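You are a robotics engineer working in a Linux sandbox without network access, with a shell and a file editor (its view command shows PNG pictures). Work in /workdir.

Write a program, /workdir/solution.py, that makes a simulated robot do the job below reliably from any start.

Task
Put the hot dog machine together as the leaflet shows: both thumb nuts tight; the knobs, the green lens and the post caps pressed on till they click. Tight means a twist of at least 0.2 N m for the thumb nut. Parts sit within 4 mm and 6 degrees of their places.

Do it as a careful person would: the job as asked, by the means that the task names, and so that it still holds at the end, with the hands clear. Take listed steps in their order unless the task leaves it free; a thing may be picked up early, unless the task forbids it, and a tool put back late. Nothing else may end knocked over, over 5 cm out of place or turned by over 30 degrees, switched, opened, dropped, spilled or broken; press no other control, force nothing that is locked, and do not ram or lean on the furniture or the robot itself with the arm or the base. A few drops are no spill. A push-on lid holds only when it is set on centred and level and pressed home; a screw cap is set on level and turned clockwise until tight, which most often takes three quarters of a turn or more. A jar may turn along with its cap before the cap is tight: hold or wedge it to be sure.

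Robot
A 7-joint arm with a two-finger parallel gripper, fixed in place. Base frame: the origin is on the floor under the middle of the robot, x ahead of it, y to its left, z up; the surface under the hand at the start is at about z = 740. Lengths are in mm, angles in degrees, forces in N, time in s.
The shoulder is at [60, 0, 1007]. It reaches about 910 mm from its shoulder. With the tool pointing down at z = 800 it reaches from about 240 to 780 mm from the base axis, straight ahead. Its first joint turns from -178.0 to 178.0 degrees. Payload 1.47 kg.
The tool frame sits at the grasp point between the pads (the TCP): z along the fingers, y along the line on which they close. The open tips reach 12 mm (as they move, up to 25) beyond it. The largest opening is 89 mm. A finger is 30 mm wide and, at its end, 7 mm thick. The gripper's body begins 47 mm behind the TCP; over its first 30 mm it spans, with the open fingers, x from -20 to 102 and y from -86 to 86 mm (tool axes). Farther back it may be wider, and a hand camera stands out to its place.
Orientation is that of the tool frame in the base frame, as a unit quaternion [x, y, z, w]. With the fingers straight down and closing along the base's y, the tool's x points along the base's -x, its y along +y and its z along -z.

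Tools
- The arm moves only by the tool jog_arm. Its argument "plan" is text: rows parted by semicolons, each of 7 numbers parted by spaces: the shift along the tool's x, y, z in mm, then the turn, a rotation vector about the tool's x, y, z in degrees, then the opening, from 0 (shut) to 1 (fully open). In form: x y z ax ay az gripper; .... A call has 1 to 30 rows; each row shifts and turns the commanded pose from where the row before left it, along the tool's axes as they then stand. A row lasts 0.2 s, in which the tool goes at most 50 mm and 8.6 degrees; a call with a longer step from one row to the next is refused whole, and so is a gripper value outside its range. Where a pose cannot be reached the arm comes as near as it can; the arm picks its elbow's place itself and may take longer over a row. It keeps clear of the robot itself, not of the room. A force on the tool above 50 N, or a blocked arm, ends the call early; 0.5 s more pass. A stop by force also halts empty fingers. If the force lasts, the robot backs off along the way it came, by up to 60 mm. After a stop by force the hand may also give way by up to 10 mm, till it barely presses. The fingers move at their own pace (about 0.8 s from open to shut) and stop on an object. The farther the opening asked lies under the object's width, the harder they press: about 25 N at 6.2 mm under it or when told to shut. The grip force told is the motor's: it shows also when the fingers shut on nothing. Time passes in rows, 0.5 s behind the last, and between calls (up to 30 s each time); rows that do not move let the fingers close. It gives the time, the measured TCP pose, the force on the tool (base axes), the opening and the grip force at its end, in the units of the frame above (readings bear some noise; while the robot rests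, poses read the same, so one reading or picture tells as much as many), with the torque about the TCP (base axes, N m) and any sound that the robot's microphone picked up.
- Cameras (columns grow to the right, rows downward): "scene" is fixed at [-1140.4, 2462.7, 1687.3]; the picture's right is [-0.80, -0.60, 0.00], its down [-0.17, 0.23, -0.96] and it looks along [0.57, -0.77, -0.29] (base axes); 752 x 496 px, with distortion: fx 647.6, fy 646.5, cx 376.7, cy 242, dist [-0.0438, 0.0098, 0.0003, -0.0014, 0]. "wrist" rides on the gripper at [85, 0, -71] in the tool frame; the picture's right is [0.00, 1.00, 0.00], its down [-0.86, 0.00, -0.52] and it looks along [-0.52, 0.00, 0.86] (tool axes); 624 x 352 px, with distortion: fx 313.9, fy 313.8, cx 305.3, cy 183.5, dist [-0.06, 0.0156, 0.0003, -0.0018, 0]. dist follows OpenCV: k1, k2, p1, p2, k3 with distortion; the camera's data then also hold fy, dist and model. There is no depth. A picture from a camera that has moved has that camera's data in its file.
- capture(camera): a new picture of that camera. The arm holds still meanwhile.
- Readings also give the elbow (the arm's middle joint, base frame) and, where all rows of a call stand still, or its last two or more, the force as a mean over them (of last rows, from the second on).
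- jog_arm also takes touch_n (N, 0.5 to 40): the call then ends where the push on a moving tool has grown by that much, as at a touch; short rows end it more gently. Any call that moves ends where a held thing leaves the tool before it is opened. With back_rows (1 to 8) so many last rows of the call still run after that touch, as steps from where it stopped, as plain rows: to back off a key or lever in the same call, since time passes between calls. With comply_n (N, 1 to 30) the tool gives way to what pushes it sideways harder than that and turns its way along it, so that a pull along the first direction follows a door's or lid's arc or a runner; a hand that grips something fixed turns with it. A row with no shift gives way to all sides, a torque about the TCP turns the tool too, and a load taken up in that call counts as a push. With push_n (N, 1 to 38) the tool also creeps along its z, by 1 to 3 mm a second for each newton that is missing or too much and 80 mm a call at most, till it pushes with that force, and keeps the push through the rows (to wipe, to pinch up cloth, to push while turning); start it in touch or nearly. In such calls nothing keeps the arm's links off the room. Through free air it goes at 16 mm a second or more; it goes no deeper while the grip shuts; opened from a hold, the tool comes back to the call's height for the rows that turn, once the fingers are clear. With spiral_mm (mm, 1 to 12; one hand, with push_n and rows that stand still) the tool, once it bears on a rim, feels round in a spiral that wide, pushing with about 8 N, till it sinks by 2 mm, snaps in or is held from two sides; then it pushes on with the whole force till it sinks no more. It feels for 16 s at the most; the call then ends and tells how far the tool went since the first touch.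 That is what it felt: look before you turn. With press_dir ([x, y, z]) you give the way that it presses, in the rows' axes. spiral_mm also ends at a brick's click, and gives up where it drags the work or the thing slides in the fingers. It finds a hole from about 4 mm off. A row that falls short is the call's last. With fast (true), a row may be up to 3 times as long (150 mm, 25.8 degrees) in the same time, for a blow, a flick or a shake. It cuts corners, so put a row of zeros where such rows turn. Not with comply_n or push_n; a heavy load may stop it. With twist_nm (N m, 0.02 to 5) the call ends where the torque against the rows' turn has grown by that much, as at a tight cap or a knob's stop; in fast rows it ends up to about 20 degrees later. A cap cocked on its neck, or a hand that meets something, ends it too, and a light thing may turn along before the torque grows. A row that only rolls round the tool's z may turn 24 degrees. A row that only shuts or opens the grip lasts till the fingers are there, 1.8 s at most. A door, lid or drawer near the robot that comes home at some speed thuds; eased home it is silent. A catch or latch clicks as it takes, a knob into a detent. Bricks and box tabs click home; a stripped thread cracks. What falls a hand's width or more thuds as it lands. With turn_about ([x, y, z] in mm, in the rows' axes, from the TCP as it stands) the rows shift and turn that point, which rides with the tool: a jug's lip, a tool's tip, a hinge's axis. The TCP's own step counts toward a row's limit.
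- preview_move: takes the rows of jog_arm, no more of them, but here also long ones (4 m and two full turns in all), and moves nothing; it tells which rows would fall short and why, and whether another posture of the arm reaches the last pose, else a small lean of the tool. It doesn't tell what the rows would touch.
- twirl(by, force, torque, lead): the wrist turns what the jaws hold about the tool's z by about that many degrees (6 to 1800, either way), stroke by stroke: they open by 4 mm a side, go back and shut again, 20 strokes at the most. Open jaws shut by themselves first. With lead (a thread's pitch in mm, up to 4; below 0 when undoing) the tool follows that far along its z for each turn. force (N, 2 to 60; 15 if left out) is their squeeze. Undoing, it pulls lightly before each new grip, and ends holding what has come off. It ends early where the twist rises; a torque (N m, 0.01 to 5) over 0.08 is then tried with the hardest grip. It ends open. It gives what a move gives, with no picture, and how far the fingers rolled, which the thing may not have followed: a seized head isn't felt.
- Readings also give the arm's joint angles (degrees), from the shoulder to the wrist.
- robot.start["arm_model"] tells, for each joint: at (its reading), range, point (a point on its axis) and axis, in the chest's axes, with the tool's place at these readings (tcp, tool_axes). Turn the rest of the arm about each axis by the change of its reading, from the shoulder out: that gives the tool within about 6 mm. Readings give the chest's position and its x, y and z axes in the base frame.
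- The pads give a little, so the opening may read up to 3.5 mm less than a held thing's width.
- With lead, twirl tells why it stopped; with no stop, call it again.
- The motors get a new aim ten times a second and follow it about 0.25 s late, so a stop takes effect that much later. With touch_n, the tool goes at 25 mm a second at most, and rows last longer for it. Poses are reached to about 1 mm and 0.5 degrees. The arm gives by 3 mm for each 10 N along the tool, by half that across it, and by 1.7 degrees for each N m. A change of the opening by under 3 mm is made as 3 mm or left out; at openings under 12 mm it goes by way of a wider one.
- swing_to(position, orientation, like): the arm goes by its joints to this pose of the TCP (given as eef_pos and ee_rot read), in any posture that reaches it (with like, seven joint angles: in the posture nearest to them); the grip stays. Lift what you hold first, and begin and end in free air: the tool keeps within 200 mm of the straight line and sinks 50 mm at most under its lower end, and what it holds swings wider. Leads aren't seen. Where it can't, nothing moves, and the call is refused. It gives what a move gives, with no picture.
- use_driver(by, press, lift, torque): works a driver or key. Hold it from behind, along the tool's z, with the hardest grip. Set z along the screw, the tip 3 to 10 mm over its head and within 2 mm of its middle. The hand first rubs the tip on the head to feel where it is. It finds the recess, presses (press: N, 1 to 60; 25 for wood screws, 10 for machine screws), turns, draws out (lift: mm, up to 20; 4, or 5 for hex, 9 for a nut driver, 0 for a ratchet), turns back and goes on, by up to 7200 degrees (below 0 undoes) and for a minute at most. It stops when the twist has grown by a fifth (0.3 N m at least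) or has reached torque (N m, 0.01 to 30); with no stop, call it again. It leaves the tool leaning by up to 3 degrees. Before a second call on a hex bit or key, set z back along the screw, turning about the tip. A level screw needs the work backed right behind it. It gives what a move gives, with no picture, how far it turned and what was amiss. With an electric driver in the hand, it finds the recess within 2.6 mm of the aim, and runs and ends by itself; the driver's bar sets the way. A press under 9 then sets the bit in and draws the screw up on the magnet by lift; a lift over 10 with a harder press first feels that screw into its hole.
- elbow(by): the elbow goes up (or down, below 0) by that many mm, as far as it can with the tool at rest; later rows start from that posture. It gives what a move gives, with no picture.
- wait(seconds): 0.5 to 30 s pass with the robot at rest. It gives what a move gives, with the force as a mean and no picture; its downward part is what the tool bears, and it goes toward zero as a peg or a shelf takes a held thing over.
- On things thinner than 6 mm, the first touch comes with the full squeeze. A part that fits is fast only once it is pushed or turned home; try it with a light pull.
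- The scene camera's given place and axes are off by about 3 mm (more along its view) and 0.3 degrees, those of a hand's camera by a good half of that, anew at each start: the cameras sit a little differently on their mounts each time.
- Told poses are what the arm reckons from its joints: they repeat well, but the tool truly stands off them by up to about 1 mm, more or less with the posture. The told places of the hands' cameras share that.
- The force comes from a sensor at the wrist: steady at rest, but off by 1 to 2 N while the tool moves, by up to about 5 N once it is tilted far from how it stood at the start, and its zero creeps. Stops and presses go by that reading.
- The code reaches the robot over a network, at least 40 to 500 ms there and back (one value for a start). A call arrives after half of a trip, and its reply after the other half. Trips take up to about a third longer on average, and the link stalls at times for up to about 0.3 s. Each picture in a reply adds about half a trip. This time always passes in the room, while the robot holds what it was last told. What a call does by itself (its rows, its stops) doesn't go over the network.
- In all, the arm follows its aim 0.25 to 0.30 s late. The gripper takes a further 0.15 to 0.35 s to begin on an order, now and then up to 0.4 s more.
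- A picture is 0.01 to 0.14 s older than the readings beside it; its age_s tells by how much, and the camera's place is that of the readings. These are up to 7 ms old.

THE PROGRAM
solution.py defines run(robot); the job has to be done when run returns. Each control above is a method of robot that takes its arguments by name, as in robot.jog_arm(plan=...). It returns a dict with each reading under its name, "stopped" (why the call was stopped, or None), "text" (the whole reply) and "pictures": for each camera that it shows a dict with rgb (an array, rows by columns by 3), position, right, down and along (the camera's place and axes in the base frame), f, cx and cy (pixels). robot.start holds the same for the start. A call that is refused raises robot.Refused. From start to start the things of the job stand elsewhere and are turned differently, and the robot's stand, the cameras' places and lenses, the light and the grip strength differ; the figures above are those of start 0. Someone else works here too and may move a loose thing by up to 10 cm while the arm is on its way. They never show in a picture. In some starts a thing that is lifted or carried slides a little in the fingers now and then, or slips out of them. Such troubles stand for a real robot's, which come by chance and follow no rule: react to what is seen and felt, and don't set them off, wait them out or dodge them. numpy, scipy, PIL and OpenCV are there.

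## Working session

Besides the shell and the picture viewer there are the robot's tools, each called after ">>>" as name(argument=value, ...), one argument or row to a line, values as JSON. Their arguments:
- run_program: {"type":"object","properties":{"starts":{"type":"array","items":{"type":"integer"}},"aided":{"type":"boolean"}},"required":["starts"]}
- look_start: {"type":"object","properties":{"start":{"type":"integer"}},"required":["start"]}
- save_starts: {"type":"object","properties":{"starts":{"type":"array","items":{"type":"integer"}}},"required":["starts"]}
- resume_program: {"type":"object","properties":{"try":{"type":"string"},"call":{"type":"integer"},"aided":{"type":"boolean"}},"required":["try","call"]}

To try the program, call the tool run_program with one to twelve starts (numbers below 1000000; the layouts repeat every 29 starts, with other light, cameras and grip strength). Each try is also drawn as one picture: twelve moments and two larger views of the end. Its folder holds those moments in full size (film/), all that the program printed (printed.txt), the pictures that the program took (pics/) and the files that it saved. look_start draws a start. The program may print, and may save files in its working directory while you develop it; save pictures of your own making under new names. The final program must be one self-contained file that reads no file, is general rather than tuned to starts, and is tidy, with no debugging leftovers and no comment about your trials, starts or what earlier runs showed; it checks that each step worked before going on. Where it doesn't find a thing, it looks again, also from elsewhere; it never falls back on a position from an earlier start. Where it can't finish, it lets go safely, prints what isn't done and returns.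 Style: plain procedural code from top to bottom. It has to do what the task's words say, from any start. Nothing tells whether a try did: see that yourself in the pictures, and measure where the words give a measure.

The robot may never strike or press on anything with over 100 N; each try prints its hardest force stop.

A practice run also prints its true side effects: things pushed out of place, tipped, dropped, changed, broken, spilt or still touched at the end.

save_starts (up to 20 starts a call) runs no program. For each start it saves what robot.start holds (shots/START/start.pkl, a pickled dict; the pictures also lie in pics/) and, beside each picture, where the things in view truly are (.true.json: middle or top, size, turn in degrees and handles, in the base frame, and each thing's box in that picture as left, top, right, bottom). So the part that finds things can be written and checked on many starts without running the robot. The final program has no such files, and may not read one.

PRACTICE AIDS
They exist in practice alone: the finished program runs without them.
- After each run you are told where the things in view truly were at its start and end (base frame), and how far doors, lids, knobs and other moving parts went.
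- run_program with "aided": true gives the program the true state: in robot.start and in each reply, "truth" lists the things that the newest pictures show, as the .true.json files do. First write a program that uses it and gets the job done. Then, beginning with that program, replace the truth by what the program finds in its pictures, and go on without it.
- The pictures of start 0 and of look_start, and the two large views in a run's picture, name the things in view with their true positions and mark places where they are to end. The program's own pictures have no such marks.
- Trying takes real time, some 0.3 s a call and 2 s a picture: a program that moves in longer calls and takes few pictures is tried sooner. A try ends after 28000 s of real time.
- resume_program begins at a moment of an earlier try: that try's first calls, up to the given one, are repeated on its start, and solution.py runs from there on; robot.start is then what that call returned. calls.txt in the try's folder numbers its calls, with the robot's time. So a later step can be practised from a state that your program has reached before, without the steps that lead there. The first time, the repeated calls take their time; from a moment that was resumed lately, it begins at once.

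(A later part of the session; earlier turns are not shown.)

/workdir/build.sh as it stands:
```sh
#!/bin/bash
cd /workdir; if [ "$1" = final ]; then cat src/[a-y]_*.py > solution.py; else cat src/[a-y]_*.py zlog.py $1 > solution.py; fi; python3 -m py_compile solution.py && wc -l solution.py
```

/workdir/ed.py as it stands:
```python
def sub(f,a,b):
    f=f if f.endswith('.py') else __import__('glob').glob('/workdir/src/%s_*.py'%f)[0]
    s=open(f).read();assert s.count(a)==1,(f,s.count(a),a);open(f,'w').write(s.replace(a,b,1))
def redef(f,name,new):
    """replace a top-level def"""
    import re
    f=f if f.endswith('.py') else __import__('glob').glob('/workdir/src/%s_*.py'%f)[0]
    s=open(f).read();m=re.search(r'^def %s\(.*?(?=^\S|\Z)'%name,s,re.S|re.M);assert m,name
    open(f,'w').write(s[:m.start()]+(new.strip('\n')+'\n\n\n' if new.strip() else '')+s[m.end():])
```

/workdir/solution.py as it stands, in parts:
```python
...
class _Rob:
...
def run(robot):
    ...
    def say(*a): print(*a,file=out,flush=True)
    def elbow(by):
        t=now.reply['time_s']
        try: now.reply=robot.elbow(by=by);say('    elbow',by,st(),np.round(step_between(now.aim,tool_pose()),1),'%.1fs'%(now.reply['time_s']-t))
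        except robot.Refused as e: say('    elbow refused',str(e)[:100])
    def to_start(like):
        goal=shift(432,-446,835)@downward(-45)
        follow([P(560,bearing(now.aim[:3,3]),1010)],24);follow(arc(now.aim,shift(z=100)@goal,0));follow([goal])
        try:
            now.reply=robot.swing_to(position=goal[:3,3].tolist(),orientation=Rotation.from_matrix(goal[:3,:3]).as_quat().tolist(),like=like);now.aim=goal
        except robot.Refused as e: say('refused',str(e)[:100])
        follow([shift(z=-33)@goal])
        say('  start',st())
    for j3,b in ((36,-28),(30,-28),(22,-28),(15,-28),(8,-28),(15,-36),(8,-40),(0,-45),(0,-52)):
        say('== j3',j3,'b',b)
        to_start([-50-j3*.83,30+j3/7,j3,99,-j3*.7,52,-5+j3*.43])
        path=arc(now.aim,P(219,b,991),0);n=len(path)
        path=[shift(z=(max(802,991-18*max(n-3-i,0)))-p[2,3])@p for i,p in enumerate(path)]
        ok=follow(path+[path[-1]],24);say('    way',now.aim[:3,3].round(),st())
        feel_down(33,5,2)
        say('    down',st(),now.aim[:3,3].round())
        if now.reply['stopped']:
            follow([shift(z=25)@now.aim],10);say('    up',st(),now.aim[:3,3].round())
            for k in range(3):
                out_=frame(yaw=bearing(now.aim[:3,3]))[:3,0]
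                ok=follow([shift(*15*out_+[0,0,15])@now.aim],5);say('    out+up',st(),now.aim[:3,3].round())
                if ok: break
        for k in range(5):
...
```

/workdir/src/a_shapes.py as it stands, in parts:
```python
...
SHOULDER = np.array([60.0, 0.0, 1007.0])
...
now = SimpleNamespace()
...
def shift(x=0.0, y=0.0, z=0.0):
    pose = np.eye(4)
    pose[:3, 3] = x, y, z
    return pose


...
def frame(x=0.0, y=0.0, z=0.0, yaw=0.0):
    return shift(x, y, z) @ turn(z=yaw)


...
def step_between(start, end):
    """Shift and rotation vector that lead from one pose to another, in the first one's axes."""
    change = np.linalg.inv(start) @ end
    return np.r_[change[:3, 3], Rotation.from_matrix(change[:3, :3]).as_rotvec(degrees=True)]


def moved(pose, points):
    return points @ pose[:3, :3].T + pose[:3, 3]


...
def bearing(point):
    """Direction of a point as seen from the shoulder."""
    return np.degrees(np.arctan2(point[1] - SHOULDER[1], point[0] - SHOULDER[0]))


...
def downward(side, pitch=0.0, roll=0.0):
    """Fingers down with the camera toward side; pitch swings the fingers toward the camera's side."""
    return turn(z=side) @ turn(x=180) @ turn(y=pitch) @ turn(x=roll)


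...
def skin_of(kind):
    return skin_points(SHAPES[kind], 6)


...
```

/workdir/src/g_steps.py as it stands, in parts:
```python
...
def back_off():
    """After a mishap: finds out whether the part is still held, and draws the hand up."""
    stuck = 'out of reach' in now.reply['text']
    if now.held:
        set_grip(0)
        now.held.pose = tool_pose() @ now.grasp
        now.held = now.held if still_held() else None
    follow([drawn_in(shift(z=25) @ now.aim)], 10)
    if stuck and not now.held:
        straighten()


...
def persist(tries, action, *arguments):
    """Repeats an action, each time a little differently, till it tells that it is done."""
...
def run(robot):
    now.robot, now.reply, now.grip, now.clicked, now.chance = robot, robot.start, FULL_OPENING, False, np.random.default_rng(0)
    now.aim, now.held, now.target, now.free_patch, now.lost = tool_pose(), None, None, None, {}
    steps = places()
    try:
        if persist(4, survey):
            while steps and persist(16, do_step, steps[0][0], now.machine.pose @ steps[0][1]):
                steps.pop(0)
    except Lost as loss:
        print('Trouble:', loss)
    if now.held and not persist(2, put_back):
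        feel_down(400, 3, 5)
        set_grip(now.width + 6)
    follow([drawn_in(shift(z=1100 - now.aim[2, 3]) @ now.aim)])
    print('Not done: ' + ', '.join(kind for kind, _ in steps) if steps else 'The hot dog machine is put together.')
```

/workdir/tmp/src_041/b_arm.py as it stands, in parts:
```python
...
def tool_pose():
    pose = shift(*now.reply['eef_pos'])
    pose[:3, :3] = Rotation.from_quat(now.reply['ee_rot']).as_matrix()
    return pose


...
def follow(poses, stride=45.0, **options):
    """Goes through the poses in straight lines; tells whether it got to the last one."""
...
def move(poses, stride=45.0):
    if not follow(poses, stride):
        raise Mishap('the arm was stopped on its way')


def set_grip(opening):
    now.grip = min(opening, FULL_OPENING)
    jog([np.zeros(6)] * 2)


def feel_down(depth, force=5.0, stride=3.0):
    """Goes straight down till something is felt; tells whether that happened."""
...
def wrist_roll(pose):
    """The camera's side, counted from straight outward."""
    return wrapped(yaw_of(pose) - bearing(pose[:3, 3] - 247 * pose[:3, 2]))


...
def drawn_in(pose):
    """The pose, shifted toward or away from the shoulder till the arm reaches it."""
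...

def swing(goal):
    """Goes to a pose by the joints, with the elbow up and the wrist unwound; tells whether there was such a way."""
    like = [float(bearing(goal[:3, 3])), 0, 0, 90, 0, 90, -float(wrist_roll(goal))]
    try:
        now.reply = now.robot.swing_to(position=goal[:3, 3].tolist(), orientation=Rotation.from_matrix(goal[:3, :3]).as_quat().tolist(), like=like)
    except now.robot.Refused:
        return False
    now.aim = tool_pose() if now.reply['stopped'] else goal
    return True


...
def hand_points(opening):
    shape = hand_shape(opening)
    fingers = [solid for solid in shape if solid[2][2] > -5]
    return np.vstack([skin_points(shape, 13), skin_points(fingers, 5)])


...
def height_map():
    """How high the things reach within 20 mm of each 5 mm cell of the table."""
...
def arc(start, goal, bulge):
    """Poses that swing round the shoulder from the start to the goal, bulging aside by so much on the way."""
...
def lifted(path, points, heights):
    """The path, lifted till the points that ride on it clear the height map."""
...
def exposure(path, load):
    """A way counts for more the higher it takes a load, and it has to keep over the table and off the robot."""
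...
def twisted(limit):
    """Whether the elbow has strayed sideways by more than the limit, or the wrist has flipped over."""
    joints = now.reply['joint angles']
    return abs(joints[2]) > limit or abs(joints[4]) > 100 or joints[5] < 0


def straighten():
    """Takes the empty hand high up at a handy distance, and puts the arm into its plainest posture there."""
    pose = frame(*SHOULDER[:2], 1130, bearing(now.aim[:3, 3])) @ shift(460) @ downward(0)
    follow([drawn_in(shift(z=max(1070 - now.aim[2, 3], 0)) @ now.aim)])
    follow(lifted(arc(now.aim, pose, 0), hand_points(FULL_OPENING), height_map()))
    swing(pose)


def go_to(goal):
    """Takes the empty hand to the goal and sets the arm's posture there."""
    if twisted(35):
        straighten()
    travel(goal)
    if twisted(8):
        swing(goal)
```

```bash
cd /workdir; cat src/f_survey.py
```

```text
# ---------------------------------------------------------------- looking round

def camera_pose(spot, side, pitch):
    return shift(*spot) @ downward(side, pitch) @ shift(*-CAMERA[:3, 3])


def look_from(pose, opening=FULL_OPENING):
    """A picture from the pose, or from as much higher as leaves the hand room."""
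    while clearance(drawn_in(pose), hand_points(opening)) < 10:
        pose = shift(z=10) @ pose
    go_to(drawn_in(pose))
    if now.grip != opening:
        set_grip(opening)
    return take_view()


def varied(amount):
    """Nothing at first; after mishaps, a growing share of the amount, either way."""
    return now.chance.uniform(-amount, amount) * now.daring / 5


def look_at(spot, distance):
    """Pictures of a spot from above and from two sides."""
    views = []
    for side, pitch in ((100, 0), (0, 22), (-100, 0)):
        side += bearing(spot) + varied(40)
        views.append(look_from(camera_pose(spot - distance * (downward(side, pitch) @ turn(y=-22))[:3, 2], side, pitch)))
    return views


def look_round(angles, radius, pitch):
    """Pictures from high above, on an arc round the shoulder."""
    if now.aim[2, 3] < 1100:
        straighten()
    set_grip(FULL_OPENING)
    views = []
    for angle in np.add(angles, varied(13)):
        pose = camera_pose(moved(frame(*SHOULDER[:2], 1230, angle), np.array([radius - abs(varied(160)), 0, 0])), angle, pitch)
        if not swing(pose):
            travel(pose)
        views.append(take_view())
    return views


def look_over_table():
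    return look_round(now.ahead + np.array([42, 0, -42]), 470, 16) + look_round(now.ahead + np.arange(-65, 66, 26), 620, 28)


def table_chart(views, sought=None):
    return chart(views, moved(frame(*SHOULDER, now.ahead), np.array([400, 0, 0])), 900, 4, sought)


def look_over_machine():
    """Pictures of the machine from several sides and heights."""
    machine, views = now.machine.pose, []
    for side, pitch, out in ((90, 14, 50), (0, 8, 100), (-90, 14, 50)):
        spot = moved(frame(*machine[:2, 3], 1100, now.ahead + side), np.array([out, 0, 0]))
        views.append(look_from(camera_pose(spot, now.ahead + side, pitch)))
    along = yaw_of(machine)
    for x, y, side, pitch in ((-150, -60, along + 180, 0), (-150, -20, now.ahead, 14), (150, -20, now.ahead, 14), (190, -60, along, 14)):
        pose = camera_pose(moved(machine, np.array([x, y, 250.0])), side, pitch)
        if in_reach(pose, 4) and clearance(pose, hand_points(FULL_OPENING)) > 10:
            views.append(look_from(pose))
    return views


def find_machine():
    views = []
    for angles in ((-30, 30), (75, -75), (-120, 120)):
        views += look_round(angles, 450, 16)
        now.table_colour = np.median([view.image[:100] for view in views], (0, 1, 2))
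        for score, pose in islice(candidates(chart(views, SHOULDER, 750, 6), LOOKS['machine']), 1):
            if score > 0.2:
                now.machine = new_thing('machine', pose)
                now.things.append(now.machine)
                now.machine.pose, _ = fit(views, now.machine, flat_spread('machine', 8), (9, 7, 5, 3, 2))
                now.ahead = bearing(pose[:3, 3]) + (yaw_of(now.machine.pose) - bearing(pose[:3, 3])) % 180 - 90
                return
    raise Mishap('the machine was not found')


def groove_turn(post, views, step):
    """By how many steps the groove, a dark slot in a post's bright top, is turned from where it was thought to be."""
    slot = np.array([list(product((2.5, 4, 5.5, 7), (-2, -1, 0, 1, 2), [150]))])
    return min(range(0, 360, step), key=lambda angle: sum(sample(view.image, project(view, moved(post.pose @ turn(z=angle), slot))).mean() for view in views))


def fit_standing(views, kind, pose):
    """The pose near the given one at which a post or the pane fits the pictures, mostly by its top, and how well it does."""
    return fit(views, new_thing(kind, pose), STANDING_SPREAD[kind], near=moved(pose, bounds(kind)[1] * [0, 0, 1]))


def examine_standing(kind, pose, step):
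    """Sees from near by whether a post or the pane stands at a pose, turned by some steps, and adds it to the known ones if so."""
    thing = new_thing(kind, pose)
    now.things.append(thing)
    views = look_at(moved(pose, bounds(kind)[1] * [0, 0, 1]), 200)
    now.things.pop()
    thing.pose, quality = fit_standing(views, kind, pose)
    if kind == 'post':
        thing.pose, quality = fit_standing(views, kind, thing.pose @ turn(z=groove_turn(thing, views, step)))
    if quality > 0.5:
        thing.examined = True
        now.things.append(thing)
    return thing.examined


def find_standing(area, kind):
    """Looks where the pictures suggest that a post or the pane stands upright, in a slot or free; tells whether one does."""
    find_holder(area)
    slots = holder_slots(kind) + [now.machine.pose @ place for other, place in places() if other == kind]
    options = [(pose, 90, 0.05) for pose in slots] + [(pose, 2, 0) for pose in (upright_posts(area) if kind == 'post' else ())]
    hints = [(fit_standing(area.views, kind, pose)[1] + bonus, pose, step) for pose, step, bonus in options
             if all(other.kind != kind or apart(other.pose, pose) > 20 for other in now.things)]
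    least = 0.58 - 0.04 * now.daring if kind == 'post' else 0
    return any(examine_standing(kind, pose, step) for hint, pose, step in sorted(hints, key=lambda option: -option[0])[:2] if hint > least)


def holder_slots(kind):
    return [thing.pose @ slot for thing in now.things if thing.kind == 'holder' for slot in HOLDER_SLOTS[kind]]


def missing(kind):
    return sum(other == kind for other, _ in places()) - sum(thing.kind == kind for thing in now.things)


def find_holder(area):
    """Finds the holder of the posts and the pane, and forgets where it stood before."""
    if find(area, 'holder', 1):
        now.things = [thing for thing in now.things[:-1] if thing.kind != 'holder'] + now.things[-1:]


def find_leaflet(area):
    for score, pose in islice((option for option in candidates(area, LOOKS['leaflet']) if not overlaps(new_thing('leaflet', option[1]))), 1):
        if score > 0.12:
            sheet, _ = fit(area.views, new_thing('sheet', pose @ turn(x=-29.3)), flat_spread('sheet', 10), (14, 10, 7, 5, 3, 2), pivot=pose)
            now.things.append(new_thing('leaflet', sheet @ turn(x=29.3)))


def survey():
    """Finds the machine, the camera's true place on its mount, and all that stands on the table."""
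    now.things, now.mount = [new_thing('stand', frame(*SHOULDER[:2], TABLE))], np.eye(4)
    find_machine()
    views = look_over_table()
    now.machine.pose, _ = fit(views, now.machine, flat_spread('machine'), mount_spread=MOUNT_SPREAD)
    spots = moved(frame(*now.machine.pose[:3, 3], now.ahead), np.array(list(product(range(-60, 380, 20), range(-500, 500, 20), [0]))))
    shown = [(view, spots[in_sight(view, spots)]) for view in views]
    now.table_colour = np.median(np.vstack([sample(view.image, project(view, seen)[None])[0] for view, seen in shown if len(seen)]), 0)
    area = table_chart(views)
    find_leaflet(area)
    racks = (new_thing('rack', pose) for _, pose in candidates(area, LOOKS['rack']))
    now.things += islice((rack for rack in racks if not overlaps(rack)), 1)
    find_holder(area)
    for thing in [new_thing(kind, pose) for kind in HOLDER_SLOTS for pose in holder_slots(kind)]:
        thing.pose, quality = fit(views, thing, STANDING_SPREAD[thing.kind])
        if quality > 0.15:
            now.things.append(thing)
    for kind in ('tray', 'roller', 'strip', 'cover') + ROUND:
        find(table_chart(views, kind), kind, missing(kind), (0, 12) if kind == 'roller' else (0,))
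    now.outline = cv2.convexHull(np.vstack([moved(thing.pose, skin_of(thing.kind))[:, :2] for thing in now.things[1:]]).astype(np.float32))
    now.machine.pose, quality = fit(views + look_over_machine(), now.machine, flat_spread('machine'), (5, 4, 3, 2, 1.5, 1.5),
                                    mount_spread=MOUNT_SPREAD)
    if quality < 0.5:
        raise Mishap('the machine was not seen clearly')
    return True


def examine(kind, middle):
    """Sees from near by how a part lies round a middle, and adds it to the known ones if it is there."""
    views = look_at(middle[:3, 3], 160 + np.linalg.norm(np.subtract(*bounds(kind))) / 2)
    quality, part = settle(views, kind, middle)
    if quality < 0.6 - 0.035 * now.daring:
        return False
    if kind == 'post' and abs(part.pose[2, 2]) > 0.05:
        feet = [fit(views, part, [0, 0, 1, 0, 0, 10], (3, 2, 1.5), part.pose @ turn(z=spin), near=part.pose[:3, 3]) for spin in (0, 22, 45, 67)]
        part.pose, part.square = max(feet, key=lambda option: option[1])[0], False
    part.examined = True
    now.things.append(part)
    return True


def look_for(kind, spot):
    """Looks for a missing part round a spot, or else all over the table; tells whether it was found."""
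    area = table_chart(look_over_table(), kind) if spot is None else chart(look_at(np.r_[spot[:2], TABLE + 30], 380), spot, 300, 3, kind)
    if kind in HOLDER_SLOTS and find_standing(area, kind):
        return True
    return kind in LIES and any(examine(kind, middle) for middle in islice(sift(area, kind, spot), 3))


def search(kind):
    """Looks for a missing part at the spot where one of its kind was lost, then round it, then all over the table."""
    spot = now.lost.get(kind)
    if spot is not None and kind in ROUND and spot[2] > TABLE + 50 and examine(kind, shift(*spot)):
        return True
    return (spot is not None and look_for(kind, spot)) or look_for(kind, None)


def loose(kind):
    return [thing for thing in now.things if thing.kind == kind and not thing.done]
```

```bash
cd /workdir; cp -r src tmp/src_044; cat > tmp/p1.py <<'E'
from ed import *
sub('b','''def swing(goal):
    """Goes to a pose by the joints, with the elbow up and the wrist unwound; tells whether there was such a way."""
    like = [float(bearing(goal[:3, 3])), 0, 0, 90, 0, 90, -float(wrist_roll(goal))]
''','''def swing(goal, bends=(0, 90, 90)):
    """Goes to a pose by the joints, bent about as given, with the elbow up and the wrist unwound; tells whether there was such a way."""
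    like = [float(angle) for angle in (bearing(goal[:3, 3]), bends[0], 0, bends[1], 0, bends[2], -wrist_roll(goal))]
''')
sub('b','''    if twisted(8):
        swing(goal)
''','''    if twisted(8):
        joints = now.reply['joint angles']
        swing(goal, (joints[1] * np.cos(np.radians(joints[2])), joints[3], abs(joints[5])))
''')
redef('b','travel','''def riding_points():
    """Points of the hand and of what it holds, in the tool's frame."""
    points = hand_points(round(now.reply['opening']))
    return np.vstack([points, moved(now.grasp, skin_of(now.held.kind))]) if now.held else points


def travel(goal):
    """Takes the hand to the goal; what it holds is carried low and slowly, round tall things rather than over them."""
    points, heights = riding_points(), height_map()
    if now.held:
        load = moved(now.grasp, skin_of(now.held.kind))
        paths = [lifted(arc(now.aim, goal, bulge), points, heights) for bulge in (0, 70, -70, 140, -140, 210, -210)]
        move(min(paths, key=lambda path: exposure(path, load)) + [goal], 24)
    else:
        move(lifted(arc(now.aim, goal, 0), points, heights) + [goal])
    for settled in (False, True):
        miss = step_between(tool_pose(), goal)
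        if np.linalg.norm(miss[:3]) > 1.6 or np.linalg.norm(miss[3:]) > 0.55:
            now.aim = tool_pose() if settled else goal
            move([goal, goal], 10)


def in_own_way():
    """Whether the last move ended because the arm had come too near to the robot's body."""
    return "robot's body" in str(now.reply['stopped'])
''')
redef('b','straighten','''def straighten():
    """Takes the hand high up at a handy distance, and puts the arm into its plainest posture there."""
    pose = frame(*SHOULDER[:2], 1130, bearing(now.aim[:3, 3])) @ shift(460) @ downward(0)
    follow([drawn_in(shift(z=max(1070 - now.aim[2, 3], 0)) @ now.aim)])
    follow(lifted(arc(now.aim, pose, 0), riding_points(), height_map()))
    swing(pose)
''')
sub('g','''    if stuck and not now.held:
        straighten()
''','''    if in_own_way() or (stuck and not now.held):
        straighten()
''')
sub('g','''    if now.held and not persist(2, put_back):
        feel_down(400, 3, 5)
        set_grip(now.width + 6)
''','''    if now.held and not persist(2, put_back) and feel_down(400, 3, 5) and not in_own_way():
        set_grip(now.width + 6)
''')
E
PYTHONPATH=. python3 tmp/p1.py
cat > tmp/mast_extra.py <<'E'
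def run(robot):
    now.robot, now.reply, now.grip, now.clicked, now.chance = robot, robot.start, 25, False, np.random.default_rng(0)
    now.aim, now.held, now.target, now.daring = tool_pose(), None, None, 0
    now.things=[];out=open('mast.txt','w')
    def P(r,b,z): return frame(*SHOULDER[:2],z,b)@shift(r)@downward(0)
    def st(): return 'j%s e%s %s'%(np.round(now.reply['joint angles']).astype(int),np.round(now.reply['elbow']).astype(int),(now.reply['stopped'] or '')[:70]+(' REACH' if 'out of reach' in now.reply['text'] else ''))
    def say(*a): print(*a,file=out,flush=True)
    def to_start(like):
        goal=shift(432,-446,835)@downward(-45)
        follow([P(560,bearing(now.aim[:3,3]),1010)],24);follow(arc(now.aim,shift(z=100)@goal,0));follow([goal])
        try:
            now.reply=robot.swing_to(position=goal[:3,3].tolist(),orientation=Rotation.from_matrix(goal[:3,:3]).as_quat().tolist(),like=like);now.aim=goal
        except robot.Refused as e: say('refused',str(e)[:100])
        follow([shift(z=-33)@goal])
        say('  start',st())
    for j3,b in ((33,-28),(32,-28),(34,-28),(36,-26),(36,-24),(36,-22),(36,-19),(30,-31),(30,-34),(30,-38),(30,-44)):
        say('== j3',j3,'b',b)
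        to_start([-50-j3*.83,30+j3/7,j3,99,-j3*.7,52,-5+j3*.43])
        path=arc(now.aim,P(219,b,991),0);n=len(path)
        path=[shift(z=(max(802,991-18*max(n-3-i,0)))-p[2,3])@p for i,p in enumerate(path)]
        ok=follow(path+[path[-1]],24);say('    way',now.aim[:3,3].round(),st())
        feel_down(33,5,2)
        if now.reply['stopped']:
            say('    down',st(),now.aim[:3,3].round())
            follow([shift(z=25)@now.aim],10);say('    up',st(),now.aim[:3,3].round())
            straighten();say('    straight',st(),now.aim[:3,3].round())
        for k in range(5):
            ok=follow([P(400,bearing(now.aim[:3,3]),max(now.aim[2,3],990))],24)
            if ok: break
            say('    out',st(),now.aim[:3,3].round())
    for r,b in ((219,-28),(219,-40),(219,-50),(219,-60),(250,-48),(200,-15),(219,35),(219,60)):
        for b0 in (-60,40):
            try:
                go_to(P(570,b0,1000));say('far',b0,st())
                go_to(P(r,b,1005));say('   close',r,b,st())
                if feel_down(45,5,3): say('    down',st())
            except Mishap as m: say('mishap',st());back_off();say('   after',st())
E
./build.sh tmp/mast_extra.py
```

```text
1797 solution.py
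```

>>> run_program(
  starts=[225],
)

```text
start 225: the program ran to its end; ended at 685 s after 200 calls; force stops 0; side effects: none; picture: runs/048_start225/film.png
truly, at the start (base frame, mm): hot dog machine middle [339.0, 44.0, 800.0], turned -92.0 degrees; grease tray middle [411.0, -229.0, 753.0], turned 2.0 degrees; steel roller middle [319.0, 466.0, 764.0], turned 2.0 degrees; steel roller middle [320.0, 424.0, 764.0], turned 2.0 degrees; steel roller middle [321.0, 380.0, 764.0], turned 2.0 degrees; steel roller middle [323.0, 334.0, 764.0], turned 2.0 degrees; steel roller middle [324.0, 290.0, 764.0], turned 2.0 degrees; bearing strip middle [330.0, 558.0, 754.0], turned -77.0 degrees; bearing cover middle [321.0, -362.0, 751.0], turned -91.0 degrees; guard post middle [544.0, 313.0, 823.0], turned 90.0 degrees; bearing strip middle [344.0, 651.0, 754.0], turned 92.0 degrees; bearing cover middle [576.0, -514.0, 751.0], turned 95.0 degrees; guard post middle [546.0, -61.0, 823.0], turned -90.0 degrees; guard pane middle [548.0, 126.0, 804.0], turned -90.0 degrees; thumb nut middle [265.0, -530.0, 747.0], turned 139.0 degrees; heat knob middle [704.0, -372.0, 750.0], turned -38.0 degrees
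truly, at the end (base frame, mm): hot dog machine middle [339.0, 44.0, 800.0], turned -92.0 degrees; grease tray middle [411.0, -229.0, 753.0], turned 2.0 degrees; steel roller middle [319.0, 466.0, 764.0], turned 2.0 degrees; steel roller middle [320.0, 424.0, 764.0], turned 2.0 degrees; steel roller middle [321.0, 380.0, 764.0], turned 2.0 degrees; steel roller middle [323.0, 334.0, 764.0], turned 2.0 degrees; steel roller middle [324.0, 290.0, 764.0], turned 2.0 degrees; bearing strip middle [330.0, 558.0, 754.0], turned -77.0 degrees; bearing cover middle [322.0, -362.0, 751.0], turned -91.0 degrees; guard post middle [544.0, 313.0, 823.0], turned 90.0 degrees; bearing strip middle [344.0, 651.0, 754.0], turned 92.0 degrees; bearing cover middle [576.0, -514.0, 751.0], turned 95.0 degrees; guard post middle [546.0, -61.0, 823.0], turned -90.0 degrees; guard pane middle [548.0, 126.0, 804.0], turned -90.0 degrees; thumb nut middle [265.0, -530.0, 747.0], turned 139.0 degrees; heat knob middle [704.0, -372.0, 750.0], turned -38.0 degrees
```

```bash
cd /workdir; cat runs/048_start225/mast.txt; cat runs/048_start225/printed.txt | tail -3
```

```text
== j3 33 b -28
  start j[-74  36  28 100 -22  50   9] e[ 141 -196 1216] 
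    way [ 253. -103.  991.] j[-18 -55  -7 154  -6  80   7] e[-141   60 1218] 
== j3 32 b -28
  start j[-74  36  27 100 -21  49   8] e[ 142 -194 1217] 
    way [ 253. -103.  991.] j[-19 -55  -6 154  -5  80   6] e[-139   64 1219] 
== j3 34 b -28
  start j[-79  38  34 100 -26  51  11] e[ 130 -204 1212] 
    way [ 253. -103.  991.] j[-77 -67  31 152  28  91 -35] e[  28  251 1164] 
== j3 36 b -26
  start j[-79  38  34 100 -26  51  11] e[ 131 -204 1212] 
    way [257. -96. 991.] j[-20 -55  -4 154  -4  80   4] e[-139   68 1218] 
== j3 36 b -24
  start j[-79  38  34 100 -26  51  12] e[ 130 -204 1212] 
    way [260. -89. 991.] j[-18 -54  -4 154  -3  80   4] e[-138   62 1220] 
== j3 36 b -22
  start j[-79  38  34  99 -26  51  11] e[ 130 -205 1212] 
    way [263. -82. 991.] j[-19 -55  -2 154  -2  80   2] e[-138   67 1219] 
== j3 36 b -19
  start j[-79  38  34 100 -26  51  11] e[ 130 -204 1212] 
    way [267. -71. 991.] j[-18 -54  -1 154   0  80   0] e[-137   65 1221] 
== j3 30 b -31
  start j[-72  36  26 100 -19  49   7] e[ 146 -192 1218] 
    way [ 248. -113.  991.] j[-19 -55  -9 154  -7  81   8] e[-141   62 1218] 
== j3 30 b -34
  start j[-72  36  26 100 -20  49   7] e[ 145 -192 1218] 
    way [ 242. -122.  991.] j[-78 -65  29 153  26  89 -31] e[  34  245 1174] 
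== j3 30 b -38
  start j[-72  36  26 100 -19  49   7] e[ 145 -192 1218] 
    way [ 233. -135.  991.] j[-79 -63  27 153  24  88 -29] e[  37  240 1182] 
== j3 30 b -44
  start j[-73  36  26 100 -20  49   7] e[ 145 -192 1218] 
    way [ 218. -152.  991.] j[-80 -61  24 153  21  86 -25] e[  41  233 1191] 
far -60 j[-54  19  -8  87   3  74  -2] e[ 140 -121 1267] 
   close 219 -28 j[-19 -55  -6 152  -5  83   6] e[-140   62 1219] 
far 40 j[39 19  1 88  0 74  0] e[ 170   91 1268] 
   close 219 -28 j[ -3 -57 -17 152 -14  85  17] e[-160   -5 1208] 
far -60 j[-59  19  -2  88   0  74   0] e[ 134 -123 1268] 
   close 219 -40 j[-19 -56 -14 152 -12  84  14] e[-148   60 1211] 
far 40 j[39 19  1 88  0 74  0] e[ 171   91 1268] 
   close 219 -40 j[-10 -58 -20 151 -17  86  20] e[-163   21 1203] 
far -60 j[-62  19   2  87   0  74   0] e[ 130 -127 1267] 
   close 219 -50 j[-82 -59  21 151  18  86 -22] e[  46  227 1199] 
far 40 j[34 19  7 88 -2 74  1] e[ 175   86 1268] 
   close 219 -50 j[-20 -58 -20 151 -17  86  21] e[-157   58 1203] 
far -60 j[-58  19  -2  87   1  74   0] e[ 134 -124 1268] 
   close 219 -60 j[-83 -57  16 152  13  85 -16] e[  49  219 1209] 
far 40 j[36 19  4 88 -1 74  1] e[ 173   89 1268] 
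   close 219 -60 j[-21 -62 -25 151 -22  88  27] e[-167   64 1188] 
far -60 j[-57  19  -4  88   1  74  -1] e[ 136 -122 1268] 
   close 250 -48 j[-23 -50 -18 148 -14  80  15] e[-124   61 1233] 
far 40 j[40 19  0 88  0 74  0] e[ 169   92 1268] 
   close 250 -48 j[-13 -53 -25 148 -20  83  22] e[-145   24 1222] 
far -60 j[-62  19   2  87  -1  74   1] e[ 130 -126 1268] 
   close 200 -15 j[-18 -59   2 154   2  85  -2] e[-153   70 1202] 
far 40 j[39 19  1 87  0 74  0] e[ 171   91 1268] 
   close 200 -15 j[-14 -59  -1 154  -1  85   1] e[-158   53 1202] 
far -60 j[-58  19  -2  87   1  74   0] e[ 134 -124 1267] 
   close 219 35 j[ 40 -54  -3 152  -3  82   3] e[ -97 -135 1221] 
far 40 j[41 19 -1 87  0 74  0] e[ 170   95 1267] 
   close 219 35 j[ 40 -54  -3 152  -3  82   3] e[ -98 -134 1221] 
far -60 j[-62  19   2  88  -1  74   0] e[ 130 -125 1268] 
   close 219 60 j[ 53 -54   5 152   4  82  -5] e[ -70 -162 1220] 
far 40 j[38 19  2 87 -1 74  0] e[ 172   91 1267] 
   close 219 60 j[ 52 -55   6 152   5  83  -6] e[ -74 -161 1219] 
```

```bash
cd /workdir; python3 - <<'E'
s=open('tmp/mast_extra.py').read()
s=s[:s.index("    for j3,b in")]+'''    for j3,lo,hi in ((36,-28,-26),(30,-34,-31),(0,-62,-50)):
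      for it in range(6):
        b=(lo+hi)/2
        say('== j3',j3,'b',b)
        to_start([-50-j3*.83,30+j3/7,j3,99,-j3*.7,52,-5+j3*.43])
        path=arc(now.aim,P(219,b,991),0);n=len(path)
        path=[shift(z=(max(802,991-18*max(n-3-i,0)))-p[2,3])@p for i,p in enumerate(path)]
        ok=follow(path+[path[-1]],24);say('    way',now.aim[:3,3].round(),st())
        if now.reply['elbow'][0]>-50: lo=b
        else: hi=b
        if ok: feel_down(33,5,2)
        if now.reply['stopped']:
            say('    down',st(),now.aim[:3,3].round())
            follow([shift(z=25)@now.aim],10);say('    up',st(),now.aim[:3,3].round())
            for k in range(3):
                straighten();say('    straight',st(),now.aim[:3,3].round())
                if not now.reply['stopped']: break
        for k in range(5):
            ok=follow([P(400,bearing(now.aim[:3,3]),max(now.aim[2,3],990))],24)
            if ok: break
            say('    out',st(),now.aim[:3,3].round())
'''
open('tmp/mast_extra.py','w').write(s)
E
./build.sh tmp/mast_extra.py
```

```text
1796 solution.py
```

>>> run_program(
  starts=[225],
)

```text
start 225: the program ran to its end; ended at 458 s after 149 calls; force stops 0; side effects: none; picture: runs/049_start225/film.png
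truly, at the start (base frame, mm): hot dog machine middle [339.0, 44.0, 800.0], turned -92.0 degrees; grease tray middle [411.0, -229.0, 753.0], turned 2.0 degrees; steel roller middle [319.0, 466.0, 764.0], turned 2.0 degrees; steel roller middle [320.0, 424.0, 764.0], turned 2.0 degrees; steel roller middle [321.0, 380.0, 764.0], turned 2.0 degrees; steel roller middle [323.0, 334.0, 764.0], turned 2.0 degrees; steel roller middle [324.0, 290.0, 764.0], turned 2.0 degrees; bearing strip middle [330.0, 558.0, 754.0], turned -77.0 degrees; bearing cover middle [321.0, -362.0, 751.0], turned -91.0 degrees; guard post middle [544.0, 313.0, 823.0], turned 90.0 degrees; bearing strip middle [344.0, 651.0, 754.0], turned 92.0 degrees; bearing cover middle [576.0, -514.0, 751.0], turned 95.0 degrees; guard post middle [546.0, -61.0, 823.0], turned -90.0 degrees; guard pane middle [548.0, 126.0, 804.0], turned -90.0 degrees; thumb nut middle [265.0, -530.0, 747.0], turned 139.0 degrees; heat knob middle [704.0, -372.0, 750.0], turned -38.0 degrees
truly, at the end (base frame, mm): hot dog machine middle [339.0, 44.0, 800.0], turned -92.0 degrees; grease tray middle [411.0, -229.0, 753.0], turned 2.0 degrees; steel roller middle [319.0, 466.0, 764.0], turned 2.0 degrees; steel roller middle [320.0, 424.0, 764.0], turned 2.0 degrees; steel roller middle [321.0, 380.0, 764.0], turned 2.0 degrees; steel roller middle [323.0, 334.0, 764.0], turned 2.0 degrees; steel roller middle [324.0, 290.0, 764.0], turned 2.0 degrees; bearing strip middle [330.0, 558.0, 754.0], turned -77.0 degrees; bearing cover middle [324.0, -366.0, 751.0], turned -90.0 degrees; guard post middle [544.0, 313.0, 823.0], turned 90.0 degrees; bearing strip middle [344.0, 651.0, 754.0], turned 92.0 degrees;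 bearing cover middle [576.0, -514.0, 751.0], turned 95.0 degrees; guard post middle [546.0, -61.0, 823.0], turned -90.0 degrees; guard pane middle [548.0, 126.0, 804.0], turned -90.0 degrees; heat knob middle [704.0, -372.0, 750.0], turned -38.0 degrees; post cap middle [432.0, -446.0, 748.0], turned -140.0 degrees
```

```bash
cd /workdir; grep -v start runs/049_start225/mast.txt; cat runs/049_start225/printed.txt | tail -3
```

```text
== j3 36 b -27.0
    way [255. -99. 991.] j[-76 -67  31 152  29  91 -35] e[  25  251 1164] 
== j3 36 b -26.5
    way [256. -98. 991.] j[-18 -55  -6 154  -5  80   6] e[-141   60 1218] 
== j3 36 b -26.75
    way [256. -99. 991.] j[-75 -67  31 152  28  91 -35] e[  23  250 1164] 
    down j[-74 -67  33 156  30  88 -34] e[  17  251 1161] stopped in row 14: the arm was blocked (arm near the robot's body); th [256. -99. 968.]
    up j[-74 -67  33 156  30  88 -34] e[  17  251 1161] stopped in row 1: the arm was blocked (arm near the robot's body); the [255. -98. 968.]
    straight j[-27  -2   0  92   0  90   0] e[  97  -19 1302]  [ 471. -207. 1130.]
== j3 36 b -26.625
    way [256. -98. 991.] j[-18 -55  -6 154  -5  80   6] e[-141   61 1218] 
== j3 36 b -26.6875
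    way [256. -98. 991.] j[-18 -55  -6 154  -5  80   6] e[-141   61 1218] 
== j3 36 b -26.71875
    way [256. -98. 991.] j[-18 -55  -6 154  -5  80   6] e[-140   61 1219] 
== j3 30 b -32.5
    way [ 245. -118.  991.] j[-18 -55 -10 154  -8  81  10] e[-144   58 1216] 
== j3 30 b -33.25
    way [ 243. -120.  991.] j[-19 -56 -10 154  -8  81  10] e[-144   60 1216] 
== j3 30 b -33.625
    way [ 242. -121.  991.] j[-78 -64  29 153  26  89 -31] e[  33  244 1175] 
== j3 30 b -33.4375
    way [ 243. -121.  991.] j[-78 -64  29 153  26  89 -31] e[  32  245 1174] 
== j3 30 b -33.34375
    way [ 243. -120.  991.] j[-19 -56 -10 154  -9  81  10] e[-144   61 1215] 
== j3 30 b -33.390625
    way [ 243. -121.  991.] j[-77 -65  29 153  26  89 -31] e[  32  245 1174] 
== j3 0 b -56.0
    way [ 182. -182.  991.] j[-82 -58  18 154  16  83 -18] e[  47  222 1205] 
== j3 0 b -53.0
    way [ 192. -175.  991.] j[-20 -60 -23 153 -20  85  23] e[-162   59 1196] 
== j3 0 b -54.5
    way [ 187. -178.  991.] j[-84 -58  20 153  17  84 -20] e[  53  224 1203] 
== j3 0 b -53.75
    way [ 189. -177.  991.] j[-83 -59  20 154  17  84 -20] e[  49  226 1201] 
== j3 0 b -53.375
    way [ 191. -176.  991.] j[-82 -58  20 153  17  84 -20] e[  49  224 1203] 
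== j3 0 b -53.1875
    way [ 191. -175.  991.] j[-20 -60 -23 153 -20  85  23] e[-162   59 1196] 
```

```bash
cd /workdir; python3 - <<'E'
s=open('tmp/mast_extra.py').read()
s=s[:s.index("    for j3,lo,hi in")]+'''    def elbow(by):
        t=now.reply['time_s']
        try: now.reply=robot.elbow(by=by);say('    elbow',by,st(),np.round(step_between(now.aim,tool_pose()),1),'%.1fs'%(now.reply['time_s']-t))
        except robot.Refused as e: say('    elbow refused',str(e)[:100])
    for bb in (-26,-20):
      for rec in ('elbow40','elbow100','outup','out'):
        j3=36;b=-28
        say('==',rec,bb)
        to_start([-50-j3*.83,30+j3/7,j3,99,-j3*.7,52,-5+j3*.43])
        path=arc(now.aim,P(219,b,991),0);n=len(path)
        path=[shift(z=(max(802,991-18*max(n-3-i,0)))-p[2,3])@p for i,p in enumerate(path)]
        ok=follow(path+[path[-1]],24)
        ok=follow([P(219,bb,991)],10);say('    way',now.aim[:3,3].round(),st())
        if ok: feel_down(33,5,2)
        say('    down',st(),now.aim[:3,3].round())
        if now.reply['stopped']:
            follow([shift(z=25)@now.aim],10);say('    up',st(),now.aim[:3,3].round())
            o=frame(yaw=bearing(now.aim[:3,3]))[:3,0]
            if rec=='elbow40': elbow(-40)
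            if rec=='elbow100': elbow(-100)
            if rec=='outup': follow([shift(*15*o+[0,0,15])@now.aim],5);say('    outup',st(),now.aim[:3,3].round())
            if rec=='out': follow([shift(*10*o)@now.aim],5);say('    out',st(),now.aim[:3,3].round())
            follow([shift(z=1070-now.aim[2,3])@now.aim]);say('    up',st(),now.aim[:3,3].round())
            follow(arc(now.aim,P(460,bearing(now.aim[:3,3]),1130),0));say('    arc',st(),now.aim[:3,3].round())
        straighten();say('    straight',st(),now.aim[:3,3].round())
'''
open('tmp/mast_extra.py','w').write(s)
E
./build.sh tmp/mast_extra.py
```

```text
1800 solution.py
```

>>> run_program(
  starts=[225],
)

```text
start 225: the program ran to its end; ended at 278 s after 89 calls; force stops 0; side effects: none; picture: runs/050_start225/film.png
truly, at the start (base frame, mm): hot dog machine middle [339.0, 44.0, 800.0], turned -92.0 degrees; grease tray middle [411.0, -229.0, 753.0], turned 2.0 degrees; steel roller middle [319.0, 466.0, 764.0], turned 2.0 degrees; steel roller middle [320.0, 424.0, 764.0], turned 2.0 degrees; steel roller middle [321.0, 380.0, 764.0], turned 2.0 degrees; steel roller middle [323.0, 334.0, 764.0], turned 2.0 degrees; steel roller middle [324.0, 290.0, 764.0], turned 2.0 degrees; bearing strip middle [330.0, 558.0, 754.0], turned -77.0 degrees; bearing cover middle [321.0, -362.0, 751.0], turned -91.0 degrees; guard post middle [544.0, 313.0, 823.0], turned 90.0 degrees; bearing strip middle [344.0, 651.0, 754.0], turned 92.0 degrees; bearing cover middle [576.0, -514.0, 751.0], turned 95.0 degrees; guard post middle [546.0, -61.0, 823.0], turned -90.0 degrees; guard pane middle [548.0, 126.0, 804.0], turned -90.0 degrees; thumb nut middle [265.0, -530.0,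 747.0], turned 139.0 degrees; heat knob middle [704.0, -372.0, 750.0], turned -38.0 degrees
truly, at the end (base frame, mm): hot dog machine middle [339.0, 44.0, 800.0], turned -92.0 degrees; grease tray middle [411.0, -229.0, 753.0], turned 2.0 degrees; steel roller middle [319.0, 466.0, 764.0], turned 2.0 degrees; steel roller middle [320.0, 424.0, 764.0], turned 2.0 degrees; steel roller middle [321.0, 380.0, 764.0], turned 2.0 degrees; steel roller middle [323.0, 334.0, 764.0], turned 2.0 degrees; steel roller middle [324.0, 290.0, 764.0], turned 2.0 degrees; bearing strip middle [330.0, 558.0, 754.0], turned -77.0 degrees; bearing cover middle [321.0, -363.0, 751.0], turned -89.0 degrees; guard post middle [544.0, 313.0, 823.0], turned 90.0 degrees; bearing strip middle [344.0, 651.0, 754.0], turned 92.0 degrees; bearing cover middle [576.0, -514.0, 751.0], turned 95.0 degrees; guard post middle [546.0, -61.0, 823.0], turned -90.0 degrees; guard pane middle [548.0, 126.0, 804.0], turned -90.0 degrees; thumb nut middle [265.0, -530.0, 747.0], turned 139.0 degrees; heat knob middle [704.0, -372.0, 750.0], turned -38.0 degrees
```

```bash
cd /workdir; grep -v start runs/050_start225/mast.txt | cut -c1-170; cat runs/050_start225/printed.txt | tail -3
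```

```text
== elbow40 -26
    way [257. -96. 991.] j[-75 -67  32 152  29  91 -35] e[  23  251 1163] 
    down j[-74 -68  35 157  32  87 -35] e[  19  254 1158]  [257. -96. 958.]
    straight j[-29  -2   3  93   0  89   0] e[  96  -17 1302]  [ 473. -202. 1130.]
== elbow100 -26
    way [257. -96. 991.] j[-75 -67  32 152  29  91 -35] e[  23  250 1164] 
    down j[-74 -68  35 157  32  87 -35] e[  19  253 1158]  [257. -96. 958.]
    straight j[-34  -2   7  93   0  89   0] e[  96  -16 1302]  [ 473. -202. 1130.]
== outup -26
    way [257. -96. 991.] j[-75 -67  32 152  29  91 -35] e[  23  251 1163] 
    down j[-74 -68  35 157  32  87 -35] e[  19  253 1158]  [257. -96. 958.]
    straight j[-30  -2   4  92   0  90   0] e[  98  -18 1302]  [ 473. -202. 1130.]
== out -26
    way [257. -96. 991.] j[-75 -67  32 152  29  91 -35] e[  22  250 1164] 
    down j[-74 -68  35 157  32  87 -35] e[  19  253 1158]  [257. -96. 958.]
    straight j[-28  -2   2  93   0  89   0] e[  97  -17 1302]  [ 473. -202. 1130.]
== elbow40 -20
    way [266. -75. 991.] j[-75 -70  34 152  32  94 -40] e[  22  261 1146] 
    down j[-73 -71  37 157  35  90 -39] e[  14  262 1141]  [266. -75. 958.]
    straight j[-24  -2   4  93   0  90   0] e[  99  -13 1302]  [ 492. -157. 1130.]
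== elbow100 -20
    way [266. -75. 991.] j[-75 -70  34 152  32  94 -40] e[  22  260 1147] 
    down j[-74 -72  38 157  35  91 -40] e[  17  263 1139]  [266. -75. 958.]
    straight j[-24  -2   4  93   0  90   0] e[  99  -13 1302]  [ 492. -157. 1130.]
== outup -20
    way [266. -75. 991.] j[-75 -70  34 152  32  94 -40] e[  22  260 1146] 
    down j[-74 -72  38 156  35  90 -40] e[  17  263 1139]  [266. -75. 958.]
    straight j[-24  -2   4  92   0  90   0] e[  99  -13 1302]  [ 492. -157. 1130.]
== out -20
    way [266. -75. 991.] j[-75 -70  34 152  32  94 -40] e[  22  260 1146] 
    down j[-74 -72  38 157  35  90 -40] e[  16  263 1139]  [266. -75. 958.]
    straight j[-24  -2   3  93   0  90   0] e[  99  -14 1302]  [ 492. -157. 1130.]
```

```bash
cd /workdir; python3 - <<'E'
s=open('tmp/mast_extra.py').read()
s=s.replace("for bb in (-26,-20):","for bb in (-26.75,-24):")
s=s.replace("        if ok: feel_down(33,5,2)\n","""        for k in range(7):
            if not ok or feel_down(40+8*k,5,2): break
            ok=follow([P(219-3*k,bb+k,991)],24)
""").replace("say('    down',st()","say('    down',k,st()")
open('tmp/mast_extra.py','w').write(s)
E
./build.sh tmp/mast_extra.py
```

```text
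1802 solution.py
```

>>> run_program(
  starts=[225],
)

```text
start 225: the program ran to its end; ended at 789 s after 225 calls; force stops 0; side effects: none; picture: runs/051_start225/film.png
truly, at the start (base frame, mm): hot dog machine middle [339.0, 44.0, 800.0], turned -92.0 degrees; grease tray middle [411.0, -229.0, 753.0], turned 2.0 degrees; steel roller middle [319.0, 466.0, 764.0], turned 2.0 degrees; steel roller middle [320.0, 424.0, 764.0], turned 2.0 degrees; steel roller middle [321.0, 380.0, 764.0], turned 2.0 degrees; steel roller middle [323.0, 334.0, 764.0], turned 2.0 degrees; steel roller middle [324.0, 290.0, 764.0], turned 2.0 degrees; bearing strip middle [330.0, 558.0, 754.0], turned -77.0 degrees; bearing cover middle [321.0, -362.0, 751.0], turned -91.0 degrees; guard post middle [544.0, 313.0, 823.0], turned 90.0 degrees; bearing strip middle [344.0, 651.0, 754.0], turned 92.0 degrees; bearing cover middle [576.0, -514.0, 751.0], turned 95.0 degrees; guard post middle [546.0, -61.0, 823.0], turned -90.0 degrees; guard pane middle [548.0, 126.0, 804.0], turned -90.0 degrees; thumb nut middle [265.0, -530.0, 747.0], turned 139.0 degrees; heat knob middle [704.0, -372.0, 750.0], turned -38.0 degrees
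truly, at the end (base frame, mm): hot dog machine middle [339.0, 44.0, 800.0], turned -92.0 degrees; grease tray middle [411.0, -229.0, 753.0], turned 2.0 degrees; steel roller middle [319.0, 466.0, 764.0], turned 2.0 degrees; steel roller middle [320.0, 424.0, 764.0], turned 2.0 degrees; steel roller middle [321.0, 380.0, 764.0], turned 2.0 degrees; steel roller middle [323.0, 334.0, 764.0], turned 2.0 degrees; steel roller middle [324.0, 290.0, 764.0], turned 2.0 degrees; bearing strip middle [330.0, 558.0, 754.0], turned -77.0 degrees; bearing cover middle [324.0, -364.0, 751.0], turned -90.0 degrees; guard post middle [544.0, 313.0, 823.0], turned 90.0 degrees; bearing strip middle [344.0, 651.0, 754.0], turned 92.0 degrees; bearing cover middle [576.0, -514.0, 751.0], turned 95.0 degrees; guard post middle [546.0, -61.0, 823.0], turned -90.0 degrees; guard pane middle [548.0, 126.0, 804.0], turned -90.0 degrees; thumb nut middle [265.0, -530.0, 747.0], turned 139.0 degrees; heat knob middle [704.0, -372.0, 750.0], turned -38.0 degrees
```

```bash
cd /workdir; grep -v "start\|way" runs/051_start225/mast.txt | cut -c1-170; cat runs/051_start225/printed.txt | tail -3
```

```text
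== elbow40 -26.75
    down 6 j[-74 -74  31 154  30  96 -40] e[  12  266 1132]  [248. -71. 991.]
    straight j[-21  -2   0  93   0  90   0] e[  98  -15 1302]  [ 490. -163. 1130.]
== elbow100 -26.75
    down 5 j[-70 -72  39 164  37  86 -37] e[   1  262 1135] stopped in row 9: the arm was blocked (arm near the robot's body); the [251. -80. 922.]
    up j[-70 -72  39 164  37  86 -37] e[   1  262 1135] stopped in row 1: the arm was blocked (arm near the robot's body); the [251. -80. 922.]
    elbow -100 j[-91 -91  47 161  49 104 -54] e[ 105  293 1037]  [ 0.2  0.1  0.1 -0.1  0.  -0.1] 1.6s
    up j[-100  -77   30  137   32  114  -55] e[ 133  266 1119]  [ 251.  -80. 1070.]
    arc j[-133  -49   66   88   47  109  -36] e[ 237  117 1216]  [ 484. -178. 1130.]
    straight j[-24  -2   1  93   0  89   0] e[  97  -15 1302]  [ 484. -178. 1130.]
== outup -26.75
    down 6 j[-74 -74  31 154  30  96 -39] e[  11  266 1132]  [248. -71. 991.]
    straight j[-26  -2   5  93   0  89   0] e[  98  -14 1302]  [ 490. -163. 1130.]
== out -26.75
    down 6 j[-74 -74  31 154  30  96 -39] e[  12  265 1133]  [248. -71. 991.]
    straight j[-20  -2  -1  93   0  90   0] e[  99  -15 1302]  [ 490. -163. 1130.]
== elbow40 -24
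    down 6 j[-74 -75  32 153  32  98 -42] e[  12  269 1125]  [251. -62. 991.]
    straight j[-20  -2   2  93   0  90   0] e[  99  -13 1302]  [ 497. -142. 1130.]
== elbow100 -24
    down 6 j[-72 -74  32 153  31  97 -41] e[   5  265 1131]  [251. -62. 991.]
    straight j[-21  -2   3  92   0  90   0] e[ 100  -13 1302]  [ 497. -142. 1130.]
== outup -24
    down 6 j[-72 -74  32 154  31  97 -40] e[   4  265 1130]  [251. -62. 991.]
    straight j[-23  -2   5  93   0  90   0] e[ 100  -12 1302]  [ 497. -142. 1130.]
== out -24
    down 6 j[-72 -74  32 154  31  97 -41] e[   5  266 1129]  [251. -62. 991.]
    straight j[-23  -2   5  92   0  90   0] e[ 100  -12 1302]  [ 497. -142. 1130.]
```

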